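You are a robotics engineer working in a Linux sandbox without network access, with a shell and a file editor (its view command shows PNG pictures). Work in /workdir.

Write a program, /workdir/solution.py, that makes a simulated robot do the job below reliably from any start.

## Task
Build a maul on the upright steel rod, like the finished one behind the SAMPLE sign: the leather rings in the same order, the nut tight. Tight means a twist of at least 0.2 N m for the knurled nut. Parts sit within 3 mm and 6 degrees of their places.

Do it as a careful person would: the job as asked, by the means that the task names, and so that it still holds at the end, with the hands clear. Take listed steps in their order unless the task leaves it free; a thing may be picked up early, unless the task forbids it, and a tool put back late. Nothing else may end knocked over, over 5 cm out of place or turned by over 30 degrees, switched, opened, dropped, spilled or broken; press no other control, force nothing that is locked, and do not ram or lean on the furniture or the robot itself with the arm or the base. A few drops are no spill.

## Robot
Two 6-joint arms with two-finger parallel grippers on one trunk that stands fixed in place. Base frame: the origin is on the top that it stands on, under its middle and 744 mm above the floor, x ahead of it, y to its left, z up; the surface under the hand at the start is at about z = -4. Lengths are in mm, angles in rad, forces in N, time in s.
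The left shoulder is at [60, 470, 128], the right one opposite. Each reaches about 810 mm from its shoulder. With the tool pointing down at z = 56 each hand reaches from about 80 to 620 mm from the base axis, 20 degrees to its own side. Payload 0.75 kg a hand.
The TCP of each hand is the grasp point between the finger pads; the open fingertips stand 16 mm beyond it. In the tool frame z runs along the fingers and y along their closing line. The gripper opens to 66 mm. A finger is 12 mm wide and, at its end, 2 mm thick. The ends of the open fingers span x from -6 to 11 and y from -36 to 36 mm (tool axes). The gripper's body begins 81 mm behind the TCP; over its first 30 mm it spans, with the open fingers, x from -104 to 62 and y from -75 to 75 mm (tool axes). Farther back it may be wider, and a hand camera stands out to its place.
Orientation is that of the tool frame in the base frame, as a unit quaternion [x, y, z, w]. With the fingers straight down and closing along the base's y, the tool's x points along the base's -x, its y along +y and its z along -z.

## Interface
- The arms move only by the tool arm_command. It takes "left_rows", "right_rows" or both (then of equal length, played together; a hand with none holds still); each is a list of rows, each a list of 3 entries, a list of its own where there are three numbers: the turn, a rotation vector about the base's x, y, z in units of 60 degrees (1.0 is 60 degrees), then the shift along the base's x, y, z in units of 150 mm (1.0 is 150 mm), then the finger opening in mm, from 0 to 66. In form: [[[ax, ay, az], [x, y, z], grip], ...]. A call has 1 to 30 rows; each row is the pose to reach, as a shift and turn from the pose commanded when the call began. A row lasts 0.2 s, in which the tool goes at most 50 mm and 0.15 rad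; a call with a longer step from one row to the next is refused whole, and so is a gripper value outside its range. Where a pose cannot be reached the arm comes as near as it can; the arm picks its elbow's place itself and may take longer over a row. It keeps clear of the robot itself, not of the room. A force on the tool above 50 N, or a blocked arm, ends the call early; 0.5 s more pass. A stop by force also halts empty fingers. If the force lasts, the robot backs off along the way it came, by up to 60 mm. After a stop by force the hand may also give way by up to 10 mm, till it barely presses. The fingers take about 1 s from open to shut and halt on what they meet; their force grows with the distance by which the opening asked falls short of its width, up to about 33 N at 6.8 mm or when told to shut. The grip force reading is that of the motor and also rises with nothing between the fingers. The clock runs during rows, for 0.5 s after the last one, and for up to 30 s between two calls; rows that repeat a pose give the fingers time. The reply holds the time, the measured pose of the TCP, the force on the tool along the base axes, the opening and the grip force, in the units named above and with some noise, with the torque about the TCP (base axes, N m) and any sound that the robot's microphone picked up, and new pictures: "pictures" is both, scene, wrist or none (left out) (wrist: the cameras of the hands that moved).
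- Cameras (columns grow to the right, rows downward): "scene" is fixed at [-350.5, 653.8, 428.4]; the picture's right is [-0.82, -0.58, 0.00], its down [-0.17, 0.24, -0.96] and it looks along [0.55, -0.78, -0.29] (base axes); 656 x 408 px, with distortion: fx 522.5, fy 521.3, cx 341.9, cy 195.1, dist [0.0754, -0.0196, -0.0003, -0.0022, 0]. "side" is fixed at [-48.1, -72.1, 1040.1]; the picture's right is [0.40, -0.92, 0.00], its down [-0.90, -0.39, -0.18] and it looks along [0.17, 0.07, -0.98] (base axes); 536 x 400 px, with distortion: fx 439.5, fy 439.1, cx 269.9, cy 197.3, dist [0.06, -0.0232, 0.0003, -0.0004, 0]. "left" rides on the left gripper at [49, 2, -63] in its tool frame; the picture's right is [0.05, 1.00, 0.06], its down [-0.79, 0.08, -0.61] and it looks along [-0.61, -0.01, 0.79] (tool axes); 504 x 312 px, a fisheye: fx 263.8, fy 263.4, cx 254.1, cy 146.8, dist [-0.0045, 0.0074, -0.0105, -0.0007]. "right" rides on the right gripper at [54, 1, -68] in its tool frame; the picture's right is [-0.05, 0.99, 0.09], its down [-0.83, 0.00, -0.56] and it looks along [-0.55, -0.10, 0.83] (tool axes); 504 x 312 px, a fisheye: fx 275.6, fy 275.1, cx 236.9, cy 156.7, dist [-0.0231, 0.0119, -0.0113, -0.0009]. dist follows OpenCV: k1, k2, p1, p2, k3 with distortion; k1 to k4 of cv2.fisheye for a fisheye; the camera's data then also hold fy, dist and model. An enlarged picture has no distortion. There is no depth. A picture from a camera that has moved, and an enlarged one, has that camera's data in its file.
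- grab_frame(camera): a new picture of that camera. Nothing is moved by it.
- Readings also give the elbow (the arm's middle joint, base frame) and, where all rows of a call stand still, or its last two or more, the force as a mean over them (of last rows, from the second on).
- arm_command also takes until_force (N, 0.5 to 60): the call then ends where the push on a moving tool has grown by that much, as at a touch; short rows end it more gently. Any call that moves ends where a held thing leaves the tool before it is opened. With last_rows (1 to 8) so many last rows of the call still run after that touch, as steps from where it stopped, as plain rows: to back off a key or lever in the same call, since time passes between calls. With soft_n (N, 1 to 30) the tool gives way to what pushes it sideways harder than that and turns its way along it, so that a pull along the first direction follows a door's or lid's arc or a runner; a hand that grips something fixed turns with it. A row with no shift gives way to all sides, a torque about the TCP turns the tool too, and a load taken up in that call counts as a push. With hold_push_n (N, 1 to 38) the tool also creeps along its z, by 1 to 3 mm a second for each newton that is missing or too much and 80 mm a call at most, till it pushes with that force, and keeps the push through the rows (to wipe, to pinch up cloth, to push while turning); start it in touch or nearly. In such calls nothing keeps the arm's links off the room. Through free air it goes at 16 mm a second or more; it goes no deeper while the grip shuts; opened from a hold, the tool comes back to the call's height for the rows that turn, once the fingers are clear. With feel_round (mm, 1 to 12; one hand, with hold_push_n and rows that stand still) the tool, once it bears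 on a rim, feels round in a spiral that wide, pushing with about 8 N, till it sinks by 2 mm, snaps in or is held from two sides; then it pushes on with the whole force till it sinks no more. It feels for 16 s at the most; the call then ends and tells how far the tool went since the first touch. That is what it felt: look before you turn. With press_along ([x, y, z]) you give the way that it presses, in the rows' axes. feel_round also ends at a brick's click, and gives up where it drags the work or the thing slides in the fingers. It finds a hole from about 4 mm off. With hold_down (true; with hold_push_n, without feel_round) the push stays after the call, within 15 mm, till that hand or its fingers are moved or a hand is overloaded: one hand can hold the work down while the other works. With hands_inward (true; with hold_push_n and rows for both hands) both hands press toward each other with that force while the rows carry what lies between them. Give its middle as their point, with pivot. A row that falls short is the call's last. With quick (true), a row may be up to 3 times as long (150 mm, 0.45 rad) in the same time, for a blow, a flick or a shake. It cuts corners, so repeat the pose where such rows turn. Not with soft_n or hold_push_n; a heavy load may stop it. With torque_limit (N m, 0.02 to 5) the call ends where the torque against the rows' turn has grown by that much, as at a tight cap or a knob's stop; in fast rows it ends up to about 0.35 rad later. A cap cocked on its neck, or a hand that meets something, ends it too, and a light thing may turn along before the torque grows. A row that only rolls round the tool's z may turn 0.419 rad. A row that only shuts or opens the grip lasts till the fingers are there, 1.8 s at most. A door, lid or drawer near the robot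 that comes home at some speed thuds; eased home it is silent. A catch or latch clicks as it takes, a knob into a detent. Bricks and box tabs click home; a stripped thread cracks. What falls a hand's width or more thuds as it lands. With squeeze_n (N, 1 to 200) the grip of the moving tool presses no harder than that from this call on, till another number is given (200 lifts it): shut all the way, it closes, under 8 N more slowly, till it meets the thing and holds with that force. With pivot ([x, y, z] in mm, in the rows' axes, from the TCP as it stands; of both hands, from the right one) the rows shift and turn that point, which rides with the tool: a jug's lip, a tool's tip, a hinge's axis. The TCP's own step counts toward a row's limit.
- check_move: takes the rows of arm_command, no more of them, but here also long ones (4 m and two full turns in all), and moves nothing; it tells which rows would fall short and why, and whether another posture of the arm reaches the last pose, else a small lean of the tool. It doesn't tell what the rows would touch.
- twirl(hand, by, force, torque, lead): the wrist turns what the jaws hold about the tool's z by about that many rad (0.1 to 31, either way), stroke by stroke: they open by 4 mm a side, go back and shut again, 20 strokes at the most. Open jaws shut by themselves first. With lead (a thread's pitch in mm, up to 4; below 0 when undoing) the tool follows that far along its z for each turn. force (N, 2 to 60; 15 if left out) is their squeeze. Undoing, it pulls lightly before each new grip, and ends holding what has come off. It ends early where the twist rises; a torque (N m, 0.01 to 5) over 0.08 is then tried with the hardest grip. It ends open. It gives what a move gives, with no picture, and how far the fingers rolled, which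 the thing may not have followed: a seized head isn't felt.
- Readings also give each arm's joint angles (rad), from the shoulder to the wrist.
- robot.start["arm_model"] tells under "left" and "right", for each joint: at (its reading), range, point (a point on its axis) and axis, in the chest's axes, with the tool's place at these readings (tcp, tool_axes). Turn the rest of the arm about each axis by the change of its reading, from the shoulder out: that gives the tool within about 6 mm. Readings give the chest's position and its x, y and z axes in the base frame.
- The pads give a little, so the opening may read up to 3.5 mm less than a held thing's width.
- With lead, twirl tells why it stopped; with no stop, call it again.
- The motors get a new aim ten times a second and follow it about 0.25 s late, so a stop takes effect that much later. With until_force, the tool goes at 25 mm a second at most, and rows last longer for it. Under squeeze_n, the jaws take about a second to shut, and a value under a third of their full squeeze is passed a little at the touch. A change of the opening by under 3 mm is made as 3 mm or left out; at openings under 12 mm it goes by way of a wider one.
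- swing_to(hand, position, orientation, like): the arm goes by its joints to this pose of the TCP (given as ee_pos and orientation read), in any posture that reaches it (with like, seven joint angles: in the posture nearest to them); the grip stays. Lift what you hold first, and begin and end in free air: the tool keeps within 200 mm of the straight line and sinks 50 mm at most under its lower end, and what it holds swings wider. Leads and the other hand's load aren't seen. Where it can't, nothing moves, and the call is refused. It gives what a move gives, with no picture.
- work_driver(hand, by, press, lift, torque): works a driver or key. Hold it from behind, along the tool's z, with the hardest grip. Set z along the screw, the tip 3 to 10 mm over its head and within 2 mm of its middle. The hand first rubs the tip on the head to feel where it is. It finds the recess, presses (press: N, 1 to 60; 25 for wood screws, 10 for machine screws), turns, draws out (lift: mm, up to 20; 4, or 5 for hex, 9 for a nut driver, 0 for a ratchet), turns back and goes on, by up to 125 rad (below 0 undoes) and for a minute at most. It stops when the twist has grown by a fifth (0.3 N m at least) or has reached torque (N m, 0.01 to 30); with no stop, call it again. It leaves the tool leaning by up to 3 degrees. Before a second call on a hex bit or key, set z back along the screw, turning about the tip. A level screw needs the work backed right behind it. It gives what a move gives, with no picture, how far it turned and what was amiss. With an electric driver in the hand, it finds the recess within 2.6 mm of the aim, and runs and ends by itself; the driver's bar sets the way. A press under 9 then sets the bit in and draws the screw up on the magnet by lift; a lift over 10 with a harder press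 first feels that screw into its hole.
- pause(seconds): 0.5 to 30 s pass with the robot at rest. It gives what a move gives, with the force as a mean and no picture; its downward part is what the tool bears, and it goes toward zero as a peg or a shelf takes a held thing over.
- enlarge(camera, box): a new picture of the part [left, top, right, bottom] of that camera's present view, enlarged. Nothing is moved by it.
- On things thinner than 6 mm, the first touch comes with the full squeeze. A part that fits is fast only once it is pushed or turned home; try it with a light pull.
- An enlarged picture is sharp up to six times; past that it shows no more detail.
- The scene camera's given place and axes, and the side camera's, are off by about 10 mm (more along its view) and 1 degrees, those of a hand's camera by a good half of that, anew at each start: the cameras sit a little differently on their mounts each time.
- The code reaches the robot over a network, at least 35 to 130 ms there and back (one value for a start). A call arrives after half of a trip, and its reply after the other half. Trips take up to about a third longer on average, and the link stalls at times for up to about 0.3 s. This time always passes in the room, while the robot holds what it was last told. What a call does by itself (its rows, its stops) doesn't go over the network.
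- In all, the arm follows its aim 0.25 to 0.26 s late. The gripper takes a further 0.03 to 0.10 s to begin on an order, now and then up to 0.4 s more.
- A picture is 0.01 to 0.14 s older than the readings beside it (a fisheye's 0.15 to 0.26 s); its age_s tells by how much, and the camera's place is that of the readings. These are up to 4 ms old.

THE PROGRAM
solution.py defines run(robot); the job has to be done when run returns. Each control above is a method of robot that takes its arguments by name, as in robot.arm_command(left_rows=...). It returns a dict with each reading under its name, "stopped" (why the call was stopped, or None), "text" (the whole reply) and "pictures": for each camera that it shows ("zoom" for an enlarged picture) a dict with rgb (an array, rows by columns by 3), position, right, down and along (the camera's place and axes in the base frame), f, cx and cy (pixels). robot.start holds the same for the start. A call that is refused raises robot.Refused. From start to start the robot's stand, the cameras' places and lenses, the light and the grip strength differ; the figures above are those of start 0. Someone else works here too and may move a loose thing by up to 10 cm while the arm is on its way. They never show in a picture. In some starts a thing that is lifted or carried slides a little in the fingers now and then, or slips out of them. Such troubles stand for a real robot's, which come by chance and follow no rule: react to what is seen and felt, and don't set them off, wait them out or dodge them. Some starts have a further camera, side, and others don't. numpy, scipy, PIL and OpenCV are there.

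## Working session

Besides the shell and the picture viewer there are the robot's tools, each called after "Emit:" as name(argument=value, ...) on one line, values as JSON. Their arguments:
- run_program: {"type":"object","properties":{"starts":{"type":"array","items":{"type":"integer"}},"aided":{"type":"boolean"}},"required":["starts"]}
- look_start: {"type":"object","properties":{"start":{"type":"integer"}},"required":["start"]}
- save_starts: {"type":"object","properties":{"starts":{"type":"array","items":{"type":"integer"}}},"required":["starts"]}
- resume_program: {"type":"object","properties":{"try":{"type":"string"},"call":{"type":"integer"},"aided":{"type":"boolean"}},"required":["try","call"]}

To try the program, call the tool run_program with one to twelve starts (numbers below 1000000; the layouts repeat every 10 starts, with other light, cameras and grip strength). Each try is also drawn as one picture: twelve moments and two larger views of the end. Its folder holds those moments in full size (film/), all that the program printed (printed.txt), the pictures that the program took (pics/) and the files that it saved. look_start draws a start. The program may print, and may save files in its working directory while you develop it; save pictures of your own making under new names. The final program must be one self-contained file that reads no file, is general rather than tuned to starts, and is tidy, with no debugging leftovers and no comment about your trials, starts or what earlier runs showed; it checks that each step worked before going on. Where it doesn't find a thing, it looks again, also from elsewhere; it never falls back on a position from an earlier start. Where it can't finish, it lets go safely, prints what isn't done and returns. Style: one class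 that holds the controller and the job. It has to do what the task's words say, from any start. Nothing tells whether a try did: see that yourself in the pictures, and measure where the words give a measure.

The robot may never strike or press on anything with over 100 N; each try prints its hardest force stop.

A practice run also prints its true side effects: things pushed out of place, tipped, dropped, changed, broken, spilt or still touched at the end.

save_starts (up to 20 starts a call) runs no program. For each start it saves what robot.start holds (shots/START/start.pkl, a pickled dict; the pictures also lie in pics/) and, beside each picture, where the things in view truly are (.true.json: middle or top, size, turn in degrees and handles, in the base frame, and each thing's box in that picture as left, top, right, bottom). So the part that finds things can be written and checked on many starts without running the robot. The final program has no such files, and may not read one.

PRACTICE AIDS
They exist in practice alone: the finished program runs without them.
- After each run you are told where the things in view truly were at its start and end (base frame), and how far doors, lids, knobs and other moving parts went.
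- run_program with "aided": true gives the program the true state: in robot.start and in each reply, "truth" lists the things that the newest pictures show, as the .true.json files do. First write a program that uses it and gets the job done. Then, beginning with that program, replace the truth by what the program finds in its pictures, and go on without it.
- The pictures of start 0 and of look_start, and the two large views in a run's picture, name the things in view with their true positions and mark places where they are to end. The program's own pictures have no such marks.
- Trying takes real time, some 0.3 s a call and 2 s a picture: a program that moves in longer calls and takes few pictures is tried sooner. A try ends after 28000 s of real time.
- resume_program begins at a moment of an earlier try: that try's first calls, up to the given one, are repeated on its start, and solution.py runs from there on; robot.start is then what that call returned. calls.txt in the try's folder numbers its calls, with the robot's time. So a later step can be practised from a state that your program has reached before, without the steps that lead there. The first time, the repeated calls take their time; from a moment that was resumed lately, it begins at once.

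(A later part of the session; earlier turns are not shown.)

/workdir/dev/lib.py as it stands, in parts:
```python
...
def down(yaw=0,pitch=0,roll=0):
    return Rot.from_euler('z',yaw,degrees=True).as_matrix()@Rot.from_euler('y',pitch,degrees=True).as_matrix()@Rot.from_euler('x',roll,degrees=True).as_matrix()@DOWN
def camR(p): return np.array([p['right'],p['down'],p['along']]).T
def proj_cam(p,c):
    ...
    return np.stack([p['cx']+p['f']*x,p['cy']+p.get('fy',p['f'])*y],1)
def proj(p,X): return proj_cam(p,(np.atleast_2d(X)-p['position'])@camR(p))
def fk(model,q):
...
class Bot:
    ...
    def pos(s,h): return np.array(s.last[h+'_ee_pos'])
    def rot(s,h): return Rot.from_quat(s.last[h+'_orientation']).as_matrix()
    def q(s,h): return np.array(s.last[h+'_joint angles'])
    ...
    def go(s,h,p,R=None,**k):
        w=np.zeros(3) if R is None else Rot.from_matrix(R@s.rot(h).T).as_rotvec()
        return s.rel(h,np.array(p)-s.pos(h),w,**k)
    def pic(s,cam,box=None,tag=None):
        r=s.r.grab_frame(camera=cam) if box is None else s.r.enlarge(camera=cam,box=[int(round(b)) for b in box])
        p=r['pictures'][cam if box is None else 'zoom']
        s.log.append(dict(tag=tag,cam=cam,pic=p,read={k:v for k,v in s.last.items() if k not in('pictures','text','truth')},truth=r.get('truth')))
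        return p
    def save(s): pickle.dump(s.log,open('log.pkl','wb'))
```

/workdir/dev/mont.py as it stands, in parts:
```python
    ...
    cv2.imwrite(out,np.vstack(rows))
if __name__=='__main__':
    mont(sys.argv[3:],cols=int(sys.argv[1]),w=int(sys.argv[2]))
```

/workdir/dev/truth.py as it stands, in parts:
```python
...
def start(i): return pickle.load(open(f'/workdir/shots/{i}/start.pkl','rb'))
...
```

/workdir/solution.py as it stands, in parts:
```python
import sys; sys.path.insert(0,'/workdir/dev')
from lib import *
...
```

View /tmp/m.png

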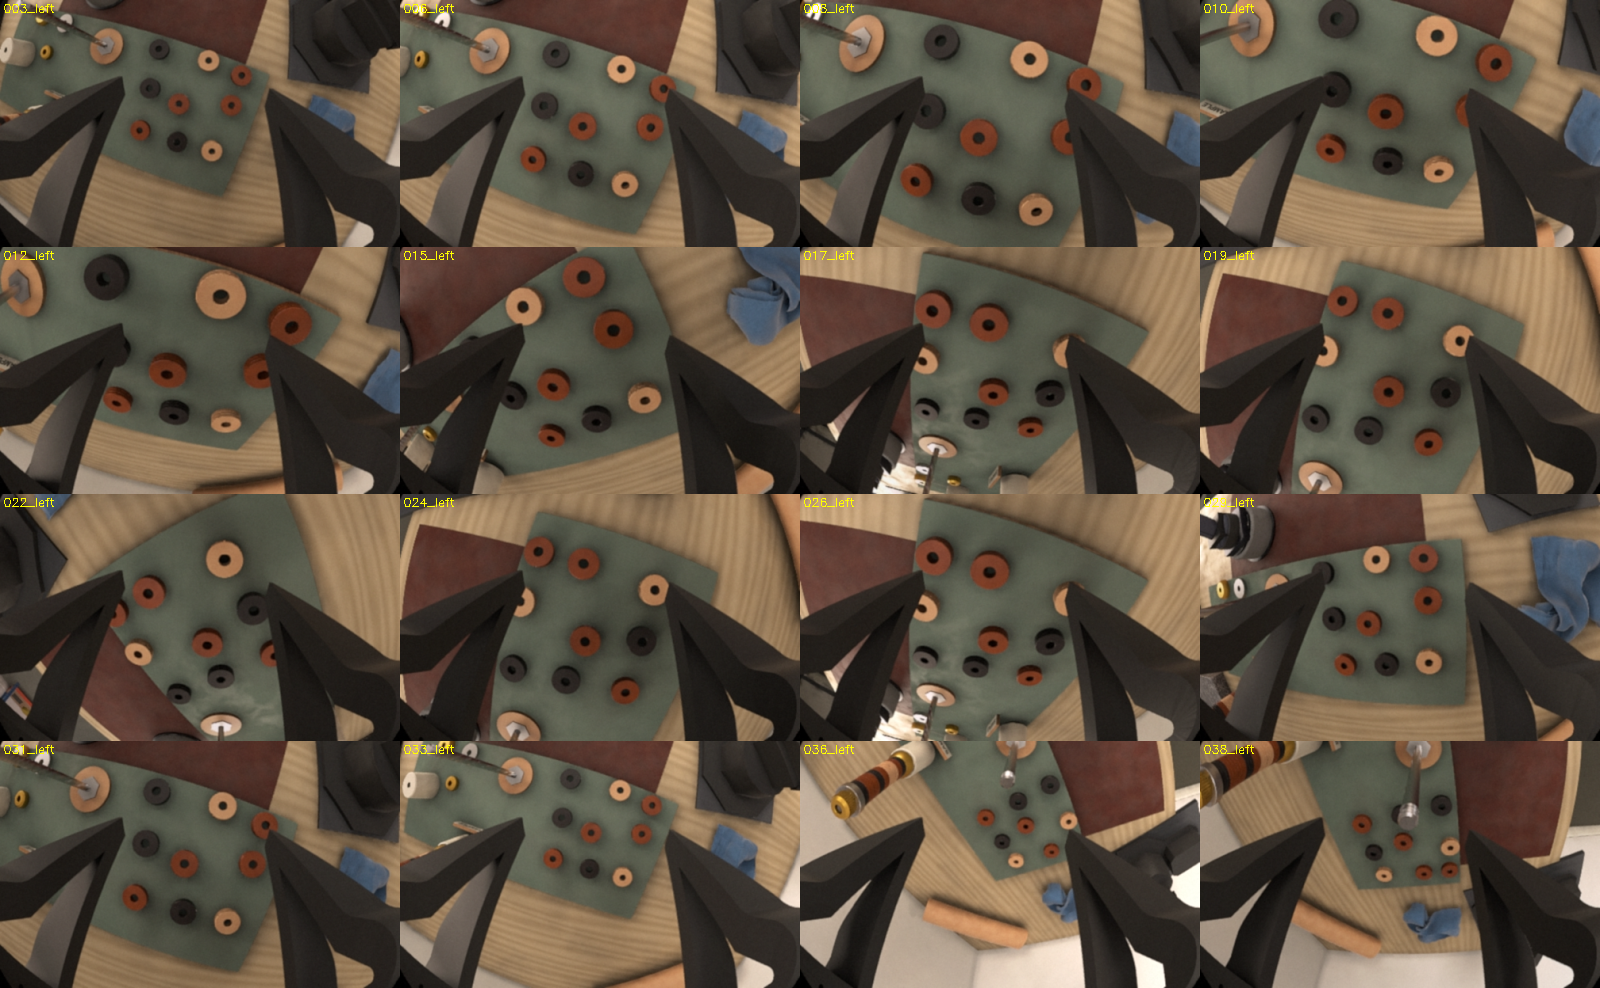

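```bash
cd /workdir && cat > dev/pnp.py <<'E'
import sys; sys.path.insert(0,'/workdir/dev')
from lib import *
from scipy.optimize import least_squares
def samp(im,uv): 
    sh=uv.shape[:-1]; u=uv.reshape(-1,1,2).astype(np.float32)
    o=np.concatenate([cv2.remap(im,u[k:k+30000,:,0],u[k:k+30000,:,1],cv2.INTER_CUBIC,borderMode=cv2.BORDER_REPLICATE) for k in range(0,len(u),30000)])
    return o.reshape(sh+im.shape[2:])
def sil(c,R,H,cam,n=24):
    a=np.linspace(0,2*np.pi,n,endpoint=False);e=np.stack([np.cos(a),np.sin(a),0*a],1)
    P=c+R*e; near=((cam-P)*e).sum(1)>0
    P[:,2]+=np.where(near,-H/2,H/2)
    return P,np.stack([-e[:,1],e[:,0],0*a],1),e,near
def pose(p,x): 
    return p['position']+x[3:], Rot.from_rotvec(x[:3]).as_matrix()@camR(p)
def pj(p,x,X):
    o,R=pose(p,x);return proj_cam(p,(X-o)@R)
def fingermask(pics):
    m=np.percentile(np.array([p['rgb'].astype(float)[...,1] for p in pics]),90,axis=0)
    sd=np.array([p['rgb'].astype(float)[...,0]-p['rgb'].astype(float)[...,1] for p in pics]).std(0)
    return cv2.dilate(cv2.morphologyEx((sd<5).astype(np.uint8),cv2.MORPH_OPEN,np.ones((3,3))),np.ones((13,13))).astype(np.float32)
def edges(p,x,C,R,H,fm,w):
    im=p['rgb'].astype(np.float32);o,_=pose(p,x)
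    S=[sil(c,R,H,o) for c in C];P,T,E,near=[np.concatenate([s[k] for s in S]) for k in range(4)];idx=np.repeat(np.arange(len(C)),24)
    uv=pj(p,x,P);t=pj(p,x,P+T)-uv;n=np.stack([t[:,1],-t[:,0]],1);n/=np.linalg.norm(n,axis=1)[:,None]
    ok=(samp(fm,uv)<.1)&(uv>4).all(1)&(uv<[499,307]).all(1)
    s=np.arange(-w,w+.01,.25);v=samp(im,uv[:,None]+s[None,:,None]*n[:,None])
    g=np.linalg.norm(v[:,4:]-v[:,:-4],axis=2);s=s[2:-2];g2=np.maximum(g-.7*g.max(1)[:,None],0)
    g2*=abs(s[None]-s[g.argmax(1)][:,None])<1.5
    d=(g2*s).sum(1)/(g2.sum(1)+1e-9)
    ok&=g.max(1)>6
    return P[ok],(uv+d[:,None]*n)[ok],n[ok],idx[ok]
def solve(p,C,R,H,fm,x=None):
    if x is None:
        im=p['rgb'].astype(np.float32);g=(im[...,1]-im[...,0])/(im.sum(2)+30);g=cv2.GaussianBlur(np.clip(g,-.01,.03),(0,0),1)
        S=[sil(c,R,H,p['position'],12) for c in C];P,T,E,_=[np.concatenate([s[k] for s in S]) for k in range(4)]
        best=-1e9;cr=camR(p)
        for a in np.arange(-7,7.1,.7):
            for b in np.arange(-7,7.1,.7):
                for c in (-3,0,3):
                    y=np.r_[cr@np.radians([a,b,c]),0,0,0];u1=pj(p,y,P+4*E);u2=pj(p,y,P-4*E)
                    sc=((samp(g,u1)-samp(g,u2))*(1-samp(fm,u2))).sum()
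                    if sc>best:best,x=sc,y
    for w in (6,4,3,2.5):
        P,uv,n,idx=edges(p,x,C,R,H,fm,w)
        r=least_squares(lambda y:((pj(p,y,P)-uv)*n).sum(1),x,loss='cauchy',f_scale=w/6,x_scale=[.01]*3+[2]*3);x=r.x
    return x,np.median(abs(r.fun)),(P,uv,n,idx)
def analyse(run,cam):
    L=pickle.load(open(run+'/log.pkl','rb'));tr=L[0]['truth'];model=L[0]['model']
    s=[t for t in tr if t['name']=='maul head'][0]['size'][2]/73.6
    rg=[t for t in tr if 'ring' in t['name']];C=np.array([t['centre'] for t in rg]);R=17.35*s;H=11.6*s
    L=[l for l in L if l['tag']=='cal' and l['cam']==cam];fm=fingermask([l['pic'] for l in L[:16]])
    O=[solve(l['pic'],C,R,H,fm) for l in L]
    for it in range(4):
        for k in range(len(C)):
            def f(d): return np.concatenate([((pj(l['pic'],x,e[0][e[3]==k]+[d[0],d[1],0])-e[1][e[3]==k])*e[2][e[3]==k]).sum(1) for l,(x,m,e) in zip(L,O) if (e[3]==k).any()])
            C[k,:2]+=least_squares(f,[0,0],loss='cauchy',f_scale=.4).x
        O=[solve(l['pic'],C,R,H,fm,o[0]) for l,o in zip(L,O)]
    out=[dict(x=o[0],res=o[1],e=o[2],pic={k:v for k,v in l['pic'].items() if k!='rgb'},read=l['read']) for l,o in zip(L,O)]
    pickle.dump((out,model),open(run+f'/pnp_{cam}.pkl','wb'))
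    return out
if __name__=='__main__':
    cam=sys.argv[2]
    for o in analyse(sys.argv[1],cam):
        rd=o['read'];Rt=Rot.from_quat(rd[cam+'_orientation']).as_matrix();x=o['x'];tcp=np.array(rd[cam+'_ee_pos'])
        dt=x[3:]+np.cross(x[:3],tcp-o['pic']['position'])
        if len(sys.argv)<4: print(tcp.round(),'rot',np.degrees(x[:3]),'tool',np.degrees(x[:3]@Rt),'dTCP',dt.round(1),'%.2f'%o['res'],len(o['e'][0]))
E
time python3 dev/pnp.py runs/003_start0 left
```

```text
[220. 200. 284.] rot [ 0.92 -2.15  0.13] tool [-0.7  -2.15 -0.61] dTCP [ 0.5 12.5 -0.1] 0.18 189
[200. 182. 200.] rot [ 1.27 -1.99 -0.72] tool [-1.44 -2.01 -0.13] dTCP [ 0.1 10.1  0.1] 0.17 180
[200. 181. 130.] rot [ 1.27 -1.92 -1.35] tool [-1.81 -1.92  0.37] dTCP [-0.2  9.4 -0.1] 0.24 175
[171. 180. 124.] rot [ 0.34 -2.02 -1.31] tool [-0.6  -2.04  1.19] dTCP [0.9 7.4 1.3] 0.22 173
[149. 200.  91.] rot [-0.05 -1.98 -1.62] tool [ 0.05 -1.99  1.61] dTCP [1.5 5.7 1.9] 0.32 174
[197. 261. 120.] rot [ 1.15 -2.03 -1.27] tool [-2.43 -0.61  0.86] dTCP [6.1 8.8 1.2] 0.33 177
[232. 288. 121.] rot [ 1.88 -2.14 -1.18] tool [-2.13  1.9   1.15] dTCP [8.1 6.  1.2] 0.39 166
[230. 222. 160.] rot [ 0.59 -2.82 -1.1 ] tool [-2.99  0.61 -0.43] dTCP [9.1 3.6 5. ] 0.25 181
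[290. 247. 138.] rot [ 1.74 -2.33 -1.04] tool [-0.59  2.9   0.91] dTCP [9.8 0.  4.4] 0.29 156
[231. 223. 162.] rot [ 0.48 -2.77 -1.1 ] tool [-2.94  0.51 -0.44] dTCP [10.3  3.3  5.4] 0.29 176
[230. 287. 120.] rot [ 2.08 -2.02 -1.29] tool [-2.06  2.07  1.25] dTCP [8.8 6.3 1.9] 0.40 168
[198. 262. 200.] rot [ 1.49 -2.56 -0.63] tool [-2.59 -1.56 -0.13] dTCP [ 0.4 12.5 -3.2] 0.27 183
[203. 180. 199.] rot [ 1.41 -2.06 -0.71] tool [-1.56 -2.06 -0.2 ] dTCP [-0.   9.8 -0.5] 0.22 181
[203. 177. 295.] rot [ 0.74 -1.93  0.07] tool [-0.61 -1.93 -0.42] dTCP [ 1.1 11.1  0.5] 0.18 175
[131.  27. 314.] rot [-0.51 -1.58  1.16] tool [ 1.44 -0.79 -1.19] dTCP [0.6 1.  8. ] 0.23 151
[133.  24. 262.] rot [-0.04 -2.42  0.6 ] tool [ 2.1  -1.18 -0.65] dTCP [-0.8 -2.9  5.7] 0.22 157
[145.  28. 268.] rot [ 0.09 -2.34  0.7 ] tool [ 1.99 -1.24 -0.71] dTCP [-0.3 -2.9  5.6] 0.20 147
[135.  26. 269.] rot [-0.02 -2.28  0.79] tool [ 1.99 -1.11 -0.8 ] dTCP [ 0.1 -2.9  6. ] 0.21 154
[124.  28. 273.] rot [-0.22 -2.24  0.7 ] tool [ 2.05 -0.94 -0.69] dTCP [ 0.  -2.   7.2] 0.21 155
[132.  29. 273.] rot [-0.04 -2.13  0.94] tool [ 1.87 -1.03 -0.93] dTCP [ 0.5 -3.2  6.1] 0.19 155
[133.  35. 268.] rot [-0.27 -2.29  0.68] tool [ 2.12 -0.9  -0.7 ] dTCP [ 0.  -1.9  6.6] 0.22 149
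[134.  31. 277.] rot [-0.01 -2.3   0.76] tool [ 2.   -1.16 -0.72] dTCP [-0.4 -2.5  5.5] 0.22 148
[135.  17. 270.] rot [-0.1  -2.28  0.78] tool [ 2.03 -1.05 -0.77] dTCP [-0.1 -3.6  5.9] 0.25 160
[134.  23. 262.] rot [-0.03 -2.27  0.78] tool [ 1.97 -1.09 -0.82] dTCP [ 0.5 -3.6  6.5] 0.26 161
[134.  28. 260.] rot [ 0.01 -2.13  0.64] tool [ 1.84 -1.08 -0.64] dTCP [ 0.9 -3.5  6.4] 0.28 168
[133.  30. 278.] rot [-0.06 -2.35  0.73] tool [ 2.07 -1.13 -0.69] dTCP [-0.6 -2.3  5.1] 0.20 148
[135.  29. 278.] rot [ 0.08 -2.26  0.71] tool [ 1.93 -1.2  -0.67] dTCP [ 0.  -3.   5.3] 0.23 149
[138.  30. 278.] rot [ 0.06 -2.42  0.74] tool [ 2.08 -1.25 -0.7 ] dTCP [-1.2 -3.   5.2] 0.24 149
[142.  29. 278.] rot [ 0.1  -2.34  0.58] tool [ 1.99 -1.26 -0.54] dTCP [-1.3 -2.8  5.2] 0.25 148
[142.  29. 278.] rot [ 0.16 -2.31  0.7 ] tool [ 1.94 -1.29 -0.66] dTCP [-0.2 -3.   5.2] 0.24 148
[139.  29. 278.] rot [ 0.16 -2.29  0.68] tool [ 1.92 -1.28 -0.64] dTCP [ 0.6 -2.9  5.2] 0.23 149
[136.  28. 278.] rot [ 0.   -2.28  0.83] tool [ 1.99 -1.14 -0.79] dTCP [ 0.9 -2.9  5.7] 0.20 148
[136.  29. 272.] rot [-0.27 -2.26  0.75] tool [ 2.1  -0.89 -0.75] dTCP [ 0.2 -1.5  6.9] 0.21 146
[135.  32. 271.] rot [-0.18 -2.34  0.71] tool [ 2.12 -1.01 -0.71] dTCP [ 0.3 -2.1  5.9] 0.18 147
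[135.  35. 270.] rot [-0.14 -2.32  0.69] tool [ 2.08 -1.02 -0.7 ] dTCP [ 0.1 -1.7  5.8] 0.20 150
[134.  35. 271.] rot [ 0.1  -2.26  0.67] tool [ 1.91 -1.2  -0.67] dTCP [ 0.1 -2.7  5.5] 0.21 151
[135.  33. 278.] rot [-0.05 -2.19  0.74] tool [ 1.94 -1.06 -0.71] dTCP [ 0.4 -2.   5.7] 0.24 153
[136.  30. 278.] rot [ 0.08 -2.4   0.79] tool [ 2.05 -1.27 -0.75] dTCP [-0.3 -2.6  5.4] 0.24 150
[135.  30. 281.] rot [ 0.09 -2.37  0.77] tool [ 2.02 -1.26 -0.73] dTCP [-0.3 -3.2  4.9] 0.23 152
[135.  30. 284.] rot [-0.07 -2.21  0.8 ] tool [ 1.96 -1.05 -0.76] dTCP [-0.  -2.2  5.8] 0.20 148
[135.  29. 286.] rot [-0.03 -2.3   0.86] tool [ 2.02 -1.12 -0.83] dTCP [-0.5 -3.1  6.1] 0.24 148
[136.  29. 284.] rot [-0.04 -2.39  0.77] tool [ 2.1  -1.16 -0.73] dTCP [-0.7 -2.6  5.5] 0.24 148
[136.  28. 282.] rot [-0.04 -2.33  0.82] tool [ 2.05 -1.13 -0.79] dTCP [-0.1 -2.7  6.4] 0.23 148
[136.  28. 275.] rot [-0.1  -2.26  0.78] tool [ 2.01 -1.04 -0.77] dTCP [ 0.3 -2.6  6.2] 0.22 148
real	0m10.641s
user	0m10.507s
sys	0m0.206s
```

```bash
cd /workdir && cat > dev/kin.py <<'E'
import sys; sys.path.insert(0,'/workdir/dev')
from pnp import *
def chain(model,q):
    R=np.eye(3);t=np.zeros(3);A=[];P=[]
    for a,pt,q0,qq in zip(model['axis'],model['point'],model['at'],q):
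        a=np.array(a)
        if not a.any(): continue
        a=a/np.linalg.norm(a);pt=np.array(pt);A.append(R@a);P.append(R@pt+t+[0,0,128])
        r=Rot.from_rotvec(a*(qq-q0)).as_matrix()
        t=t+R@(pt-r@pt);R=R@r
    return np.array(A),np.array(P),R@np.array(model['tcp'])+t+[0,0,128], R@np.array(model['tool_axes']).T
def grav(A,P,tcp,Rt):
    ms=[(1,.8,(P[1]+P[2])/2+.2*(P[2]-P[1])),(2,.32,(P[2]+P[3])/2),(3,.41,(P[3]+P[4])/2),(4,.12,P[4]+.4*(P[5]-P[4])),(5,.7,tcp+Rt@[-10,0,-100])]
    return np.array([sum(A[j]@np.cross(c-P[j],[0,0,-9.81e-3*m]) for k,m,c in ms if k>=j) for j in range(6)])
if __name__=='__main__':
    run,cam=sys.argv[1:3]
    O,model=pickle.load(open(run+f'/pnp_{cam}.pkl','rb'))
    O=[o for o in O if o['res']<.6]
    for o in O:
        q=o['read'][cam+'_joint angles'];A,P,tcp,Rt=chain(model,q);o['g']=g=grav(A,P,tcp,Rt);c=o['pic']['position']
        J=np.vstack([A.T,np.cross(A,c-P).T]);Z=np.zeros((3,3))
        o['B']=dict(off=J*.03,cam=np.block([[Rt*.01,Z],[Z,Rt*4]]),sag=(J*g)[:,1:5]*[.005,.005,.02,.02],lash=(J*np.tanh(g/.03))[:,3:]*.005,
            base=np.block([[np.eye(3)*.005,Z],[np.cross(np.eye(3),c).T*.005,np.eye(3)*2]]),gain=J*(np.array(q)[[0,1,3,4,5,6]])*.01)
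        o['fkerr']=tcp-o['read'][cam+'_ee_pos']
    print('fk err',np.abs([o['fkerr'] for o in O]).max(0))
    for keys in (['cam'],['off','cam'],['off','cam','sag'],['off','cam','sag','lash'],['off','cam','sag','lash','base'],['off','cam','sag','lash','gain']):
        Bs=[np.hstack([o['B'][k] for k in keys]) for o in O]
        def f(th): return np.concatenate([((pj(o['pic'],B@th,o['e'][0])-o['e'][1])*o['e'][2]).sum(1) for o,B in zip(O,Bs)]+[th*.5])
        W=np.diag([300]*3+[1]*3);M=np.vstack([W@B for B in Bs]);y=np.concatenate([W@o['x'] for o in O])
        th=np.linalg.solve(M.T@M+np.eye(M.shape[1])*.3,M.T@y)
        r=least_squares(f,th,loss='cauchy',f_scale=.5,max_nfev=15);th=r.x
        E=np.array([o['x']-B@th for o,B in zip(O,Bs)]);E[:,:3]*=57.3
        print(keys,'%.3f'%np.median(abs(r.fun)),'rms',np.sqrt((E**2).mean(0)),'\n   off deg',np.degrees(th[:6]*.03),'rest',th[6:])
    print(np.median([o['res'] for o in O]))
E
python3 dev/kin.py runs/003_start0 left
```

```text
Traceback (most recent call last):
  File "/workdir/dev/kin.py", line 20, in <module>
    q=o['read'][cam+'_joint angles'];A,P,tcp,Rt=chain(model,q);o['g']=g=grav(A,P,tcp,Rt);c=o['pic']['position']
                                                ~~~~~^^^^^^^^^
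  File "/workdir/dev/kin.py", line 5, in chain
    for a,pt,q0,qq in zip(model['axis'],model['point'],model['at'],q):
                          ~~~~~^^^^^^^^
KeyError: 'axis'
```

```bash
cd /workdir && sed -i "s/    O=\[o for o in O if o\['res'\]<.6\]/    model=model[cam];O=[o for o in O if o['res']<.6]/" dev/kin.py && python3 dev/kin.py runs/003_start0 left
```

```text
fk err [0.58 0.69 1.09]
['cam'] 0.626 rms [1.73 1.93 1.34 4.67 2.44 2.66] 
   off deg [ 8.41 -3.81 -1.22  1.79  2.69 -1.51] rest []
['off', 'cam'] 0.379 rms [0.41 0.76 0.21 4.41 1.92 4.21] 
   off deg [ 0.99  0.27 -0.29 -2.95 -0.02  0.22] rest [ 0.74  0.01 -0.78  1.09  1.23 -0.53]
['off', 'cam', 'sag'] 0.343 rms [0.4  0.56 0.17 3.52 2.42 1.7 ] 
   off deg [ 0.94  0.87 -0.01 -2.88 -0.22  0.53] rest [ 0.29  0.14 -0.27  0.92  1.11 -0.65 -0.51 -0.14 -0.27 -0.4 ]
['off', 'cam', 'sag', 'lash'] 0.342 rms [0.39 0.54 0.18 3.43 2.43 1.62] 
   off deg [ 0.92  0.87 -0.2  -2.82 -0.23  0.52] rest [ 0.21  0.12 -0.21  0.94  1.13 -0.59 -0.53  0.06  0.14 -0.42 -0.3   0.05  0.82]
['off', 'cam', 'sag', 'lash', 'base'] 0.329 rms [0.42 0.31 0.13 1.81 2.45 1.31] 
   off deg [ 0.98 -0.6   0.48 -2.89 -0.22  0.63] rest [ 0.34  0.06 -0.37  1.04  1.12 -0.67 -0.28 -0.15  0.09 -0.24 -0.22  0.01  0.62  2.02  1.83 -0.25  0.11 -0.28 -2.16]
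['off', 'cam', 'sag', 'lash', 'gain'] 0.336 rms [0.4  0.46 0.18 3.   2.36 1.5 ] 
   off deg [ 1.01  0.79 -1.02 -2.83 -0.68  0.68] rest [ 0.13  0.1  -0.17  0.87  1.05 -0.56 -0.54  0.3   1.03 -0.11 -0.19 -0.02  0.62 -0.14  1.11  0.6   1.22  0.56 -0.1 ]
0.22645999192945854
```

```bash
cd /workdir && cat > dev/kin2.py <<'E'
import sys; sys.path.insert(0,'/workdir/dev')
from kin import *
run,cam=sys.argv[1:3]
O,model=pickle.load(open(run+f'/pnp_{cam}.pkl','rb'));model=model[cam]
O=[o for o in O if o['res']<.6][:24]
for o in O:
    q=o['read'][cam+'_joint angles'];A,P,tcp,Rt=chain(model,q);o['g']=g=grav(A,P,tcp,Rt);c=o['pic']['position']
    J=np.vstack([A.T,np.cross(A,c-P).T]);Z=np.zeros((3,3))
    o['B']=dict(off=J*.03,cam=np.block([[Rt*.01,Z],[Z,Rt*4]]),sag=(J*g)[:,1:5]*[.005,.005,.02,.02],lash=(J*np.tanh(g/.03))[:,3:]*.005,
        base=np.block([[np.eye(3)*.005,Z],[np.cross(np.eye(3),c).T*.005,np.eye(3)*2]]),gain=J*(np.array(q)[[0,1,3,4,5,6]])*.01)
for keys in (['off','cam'],['off','cam','sag'],['off','cam','base'],['off','cam','sag','lash','base'],['off','cam','sag','lash','gain']):
    Bs=[np.hstack([o['B'][k] for k in keys]) for o in O];n=Bs[0].shape[1]
    def f(z,per=False):
        th=z[:n];ins=z[n:n+6];dC=np.c_[z[n+6:].reshape(9,2),np.zeros(9)];out=[]
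        for o,B in zip(O,Bs):
            p=dict(o['pic']);p['f']*=1+ins[0]*.01;p['fy']*=1+ins[0]*.01;p['cx']+=ins[1]*2;p['cy']+=ins[2]*2;p['dist']=p['dist']+[ins[3]*.01,0,0,0]
            P,uv,nn,idx=o['e']
            out.append(((pj(p,B@th,P+dC[idx]*.3)-uv)*nn).sum(1)+ins[4]+ins[5]*200/np.linalg.norm(P-p['position'],axis=1))
        if per: return np.array([np.median(abs(x)) for x in out])
        return np.concatenate(out+[z*.5])
    W=np.diag([300]*3+[1]*3);M=np.vstack([W@B for B in Bs]);y=np.concatenate([W@o['x'] for o in O])
    th=np.linalg.solve(M.T@M+np.eye(M.shape[1])*.3,M.T@y)
    r=least_squares(f,np.r_[th,np.zeros(24)],loss='soft_l1',f_scale=.4,max_nfev=25);th=r.x
    print(keys,'%.3f'%np.median(abs(r.fun)),'\n   off deg',np.degrees(th[:6]*.03),'rest',th[6:n],'ins',th[n:n+6],'\n',f(th,True))
print(np.array([o['res'] for o in O]))
E
time python3 dev/kin2.py runs/003_start0 left
```

```text
['off', 'cam'] 0.325 
   off deg [ 0.88  0.17  0.   -2.9  -0.12 -0.13] rest [ 0.03 -0.71 -2.35  0.85  0.99 -0.36] ins [ 0.06  0.96  1.07 -1.62  0.37 -0.06] 
 [0.56 0.25 0.42 0.5  0.36 0.25 0.27 0.49 0.29 0.39 0.53 0.21 0.33 0.54 0.24 0.25 0.28 0.22 0.33 0.32 0.22 0.21 0.39 0.29]
['off', 'cam', 'sag'] 0.324 
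   off deg [ 0.92  0.14 -0.22 -2.86  0.05  0.61] rest [ 0.   -1.08 -0.95  0.71  1.3   0.09 -0.17  0.05  0.4   0.38] ins [-0.06  1.18  1.78 -0.69  0.34 -0.03] 
 [0.63 0.28 0.3  0.53 0.36 0.26 0.37 0.42 0.25 0.32 0.39 0.27 0.38 0.5  0.27 0.26 0.22 0.2  0.35 0.36 0.25 0.19 0.37 0.34]
['off', 'cam', 'base'] 0.308 
   off deg [ 1.1  -0.79  0.29 -2.87 -0.09  0.67] rest [ 0.22 -1.03 -1.08  0.82  1.11 -0.42  0.9   1.36 -0.77  0.45 -0.07 -1.77] ins [-0.2   0.72  1.53 -0.64  0.34 -0.03] 
 [0.63 0.27 0.31 0.48 0.32 0.24 0.38 0.53 0.23 0.26 0.39 0.25 0.33 0.48 0.26 0.21 0.23 0.22 0.32 0.37 0.24 0.22 0.36 0.29]
['off', 'cam', 'sag', 'lash', 'base'] 0.307 
   off deg [ 0.98 -0.72  0.02 -2.81  0.06  0.79] rest [-0.06 -0.78 -0.77  0.72  1.3   0.37  0.01  0.16  0.99  0.68 -0.17  0.    1.16  0.68  0.72 -0.66  0.36 -0.3  -0.41] ins [-0.19  1.28  1.37 -0.29  0.34 -0.01] 
 [0.62 0.3  0.3  0.31 0.25 0.25 0.33 0.5  0.31 0.3  0.44 0.26 0.36 0.46 0.24 0.24 0.24 0.21 0.31 0.36 0.22 0.22 0.35 0.29]
['off', 'cam', 'sag', 'lash', 'gain'] 0.304 
   off deg [ 1.   -0.01  0.42 -2.81  0.38  1.01] rest [-0.69 -0.38 -0.61  0.52  1.31  0.59 -0.22  0.22 -0.44  0.64 -0.26  0.1   0.79 -0.15 -0.55 -0.67 -1.86 -0.49 -0.17] ins [-0.38  2.04  1.07 -0.36  0.31  0.11] 
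 [0.57 0.26 0.31 0.3  0.27 0.25 0.29 0.47 0.41 0.31 0.44 0.21 0.34 0.39 0.25 0.24 0.23 0.22 0.34 0.36 0.22 0.23 0.36 0.32]
[0.18 0.17 0.24 0.22 0.32 0.33 0.39 0.25 0.29 0.29 0.4  0.27 0.22 0.18 0.23 0.22 0.2  0.21 0.21 0.19 0.22 0.22 0.25 0.26]
real	0m4.043s
user	0m7.469s
sys	0m0.051s
```

```bash
cd /workdir && cat > solution.py <<'E'
import sys; sys.path.insert(0,'/workdir/dev')
from lib import *
def run(robot):
    b=Bot(robot)
    b.log.append(dict(tag='start',truth=robot.start['truth'],model=robot.start['arm_model']))
    for h in ('left','right'):
        p=b.pos(h);p[2]=320;b.go(h,p)
    for h,g in (('left',1),('right',-1)):
        b.go(h,[190,330*g,310],down(-85*g,8))
    for h,g in (('left',1),('right',-1)):
        for k,(p,y,t) in enumerate([([190,330,310],-85,8),([200,220,310],-20,25),([200,130,310],0,25),([200,130,310],-70,5),([230,130,310],-150,25),([180,200,310],-190,30),([220,300,310],-130,20),([190,330,310],-85,8)]):
            p=np.array(p)*[1,g,1];R=down(y*g,t)
            r=b.go(h,p,R,hold=1)
            print(h,p,'err',b.pos(h)-p,Rot.from_matrix(b.rot(h)@R.T).as_rotvec(degrees=True),'q',b.q(h),r['time'])
            if k<7: b.pic(h,tag='cal')
        for box in ([0,0,168,168],[168,0,336,168],[100,0,400,300]):
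            p=b.pic(h,box,tag='z');print(box,p['f'],p['cx'],p['cy'],p['along'],b.log[-1]['read'][h+'_orientation'],p['rgb'].shape)
    b.save()
E
```

```text
(no output)
```

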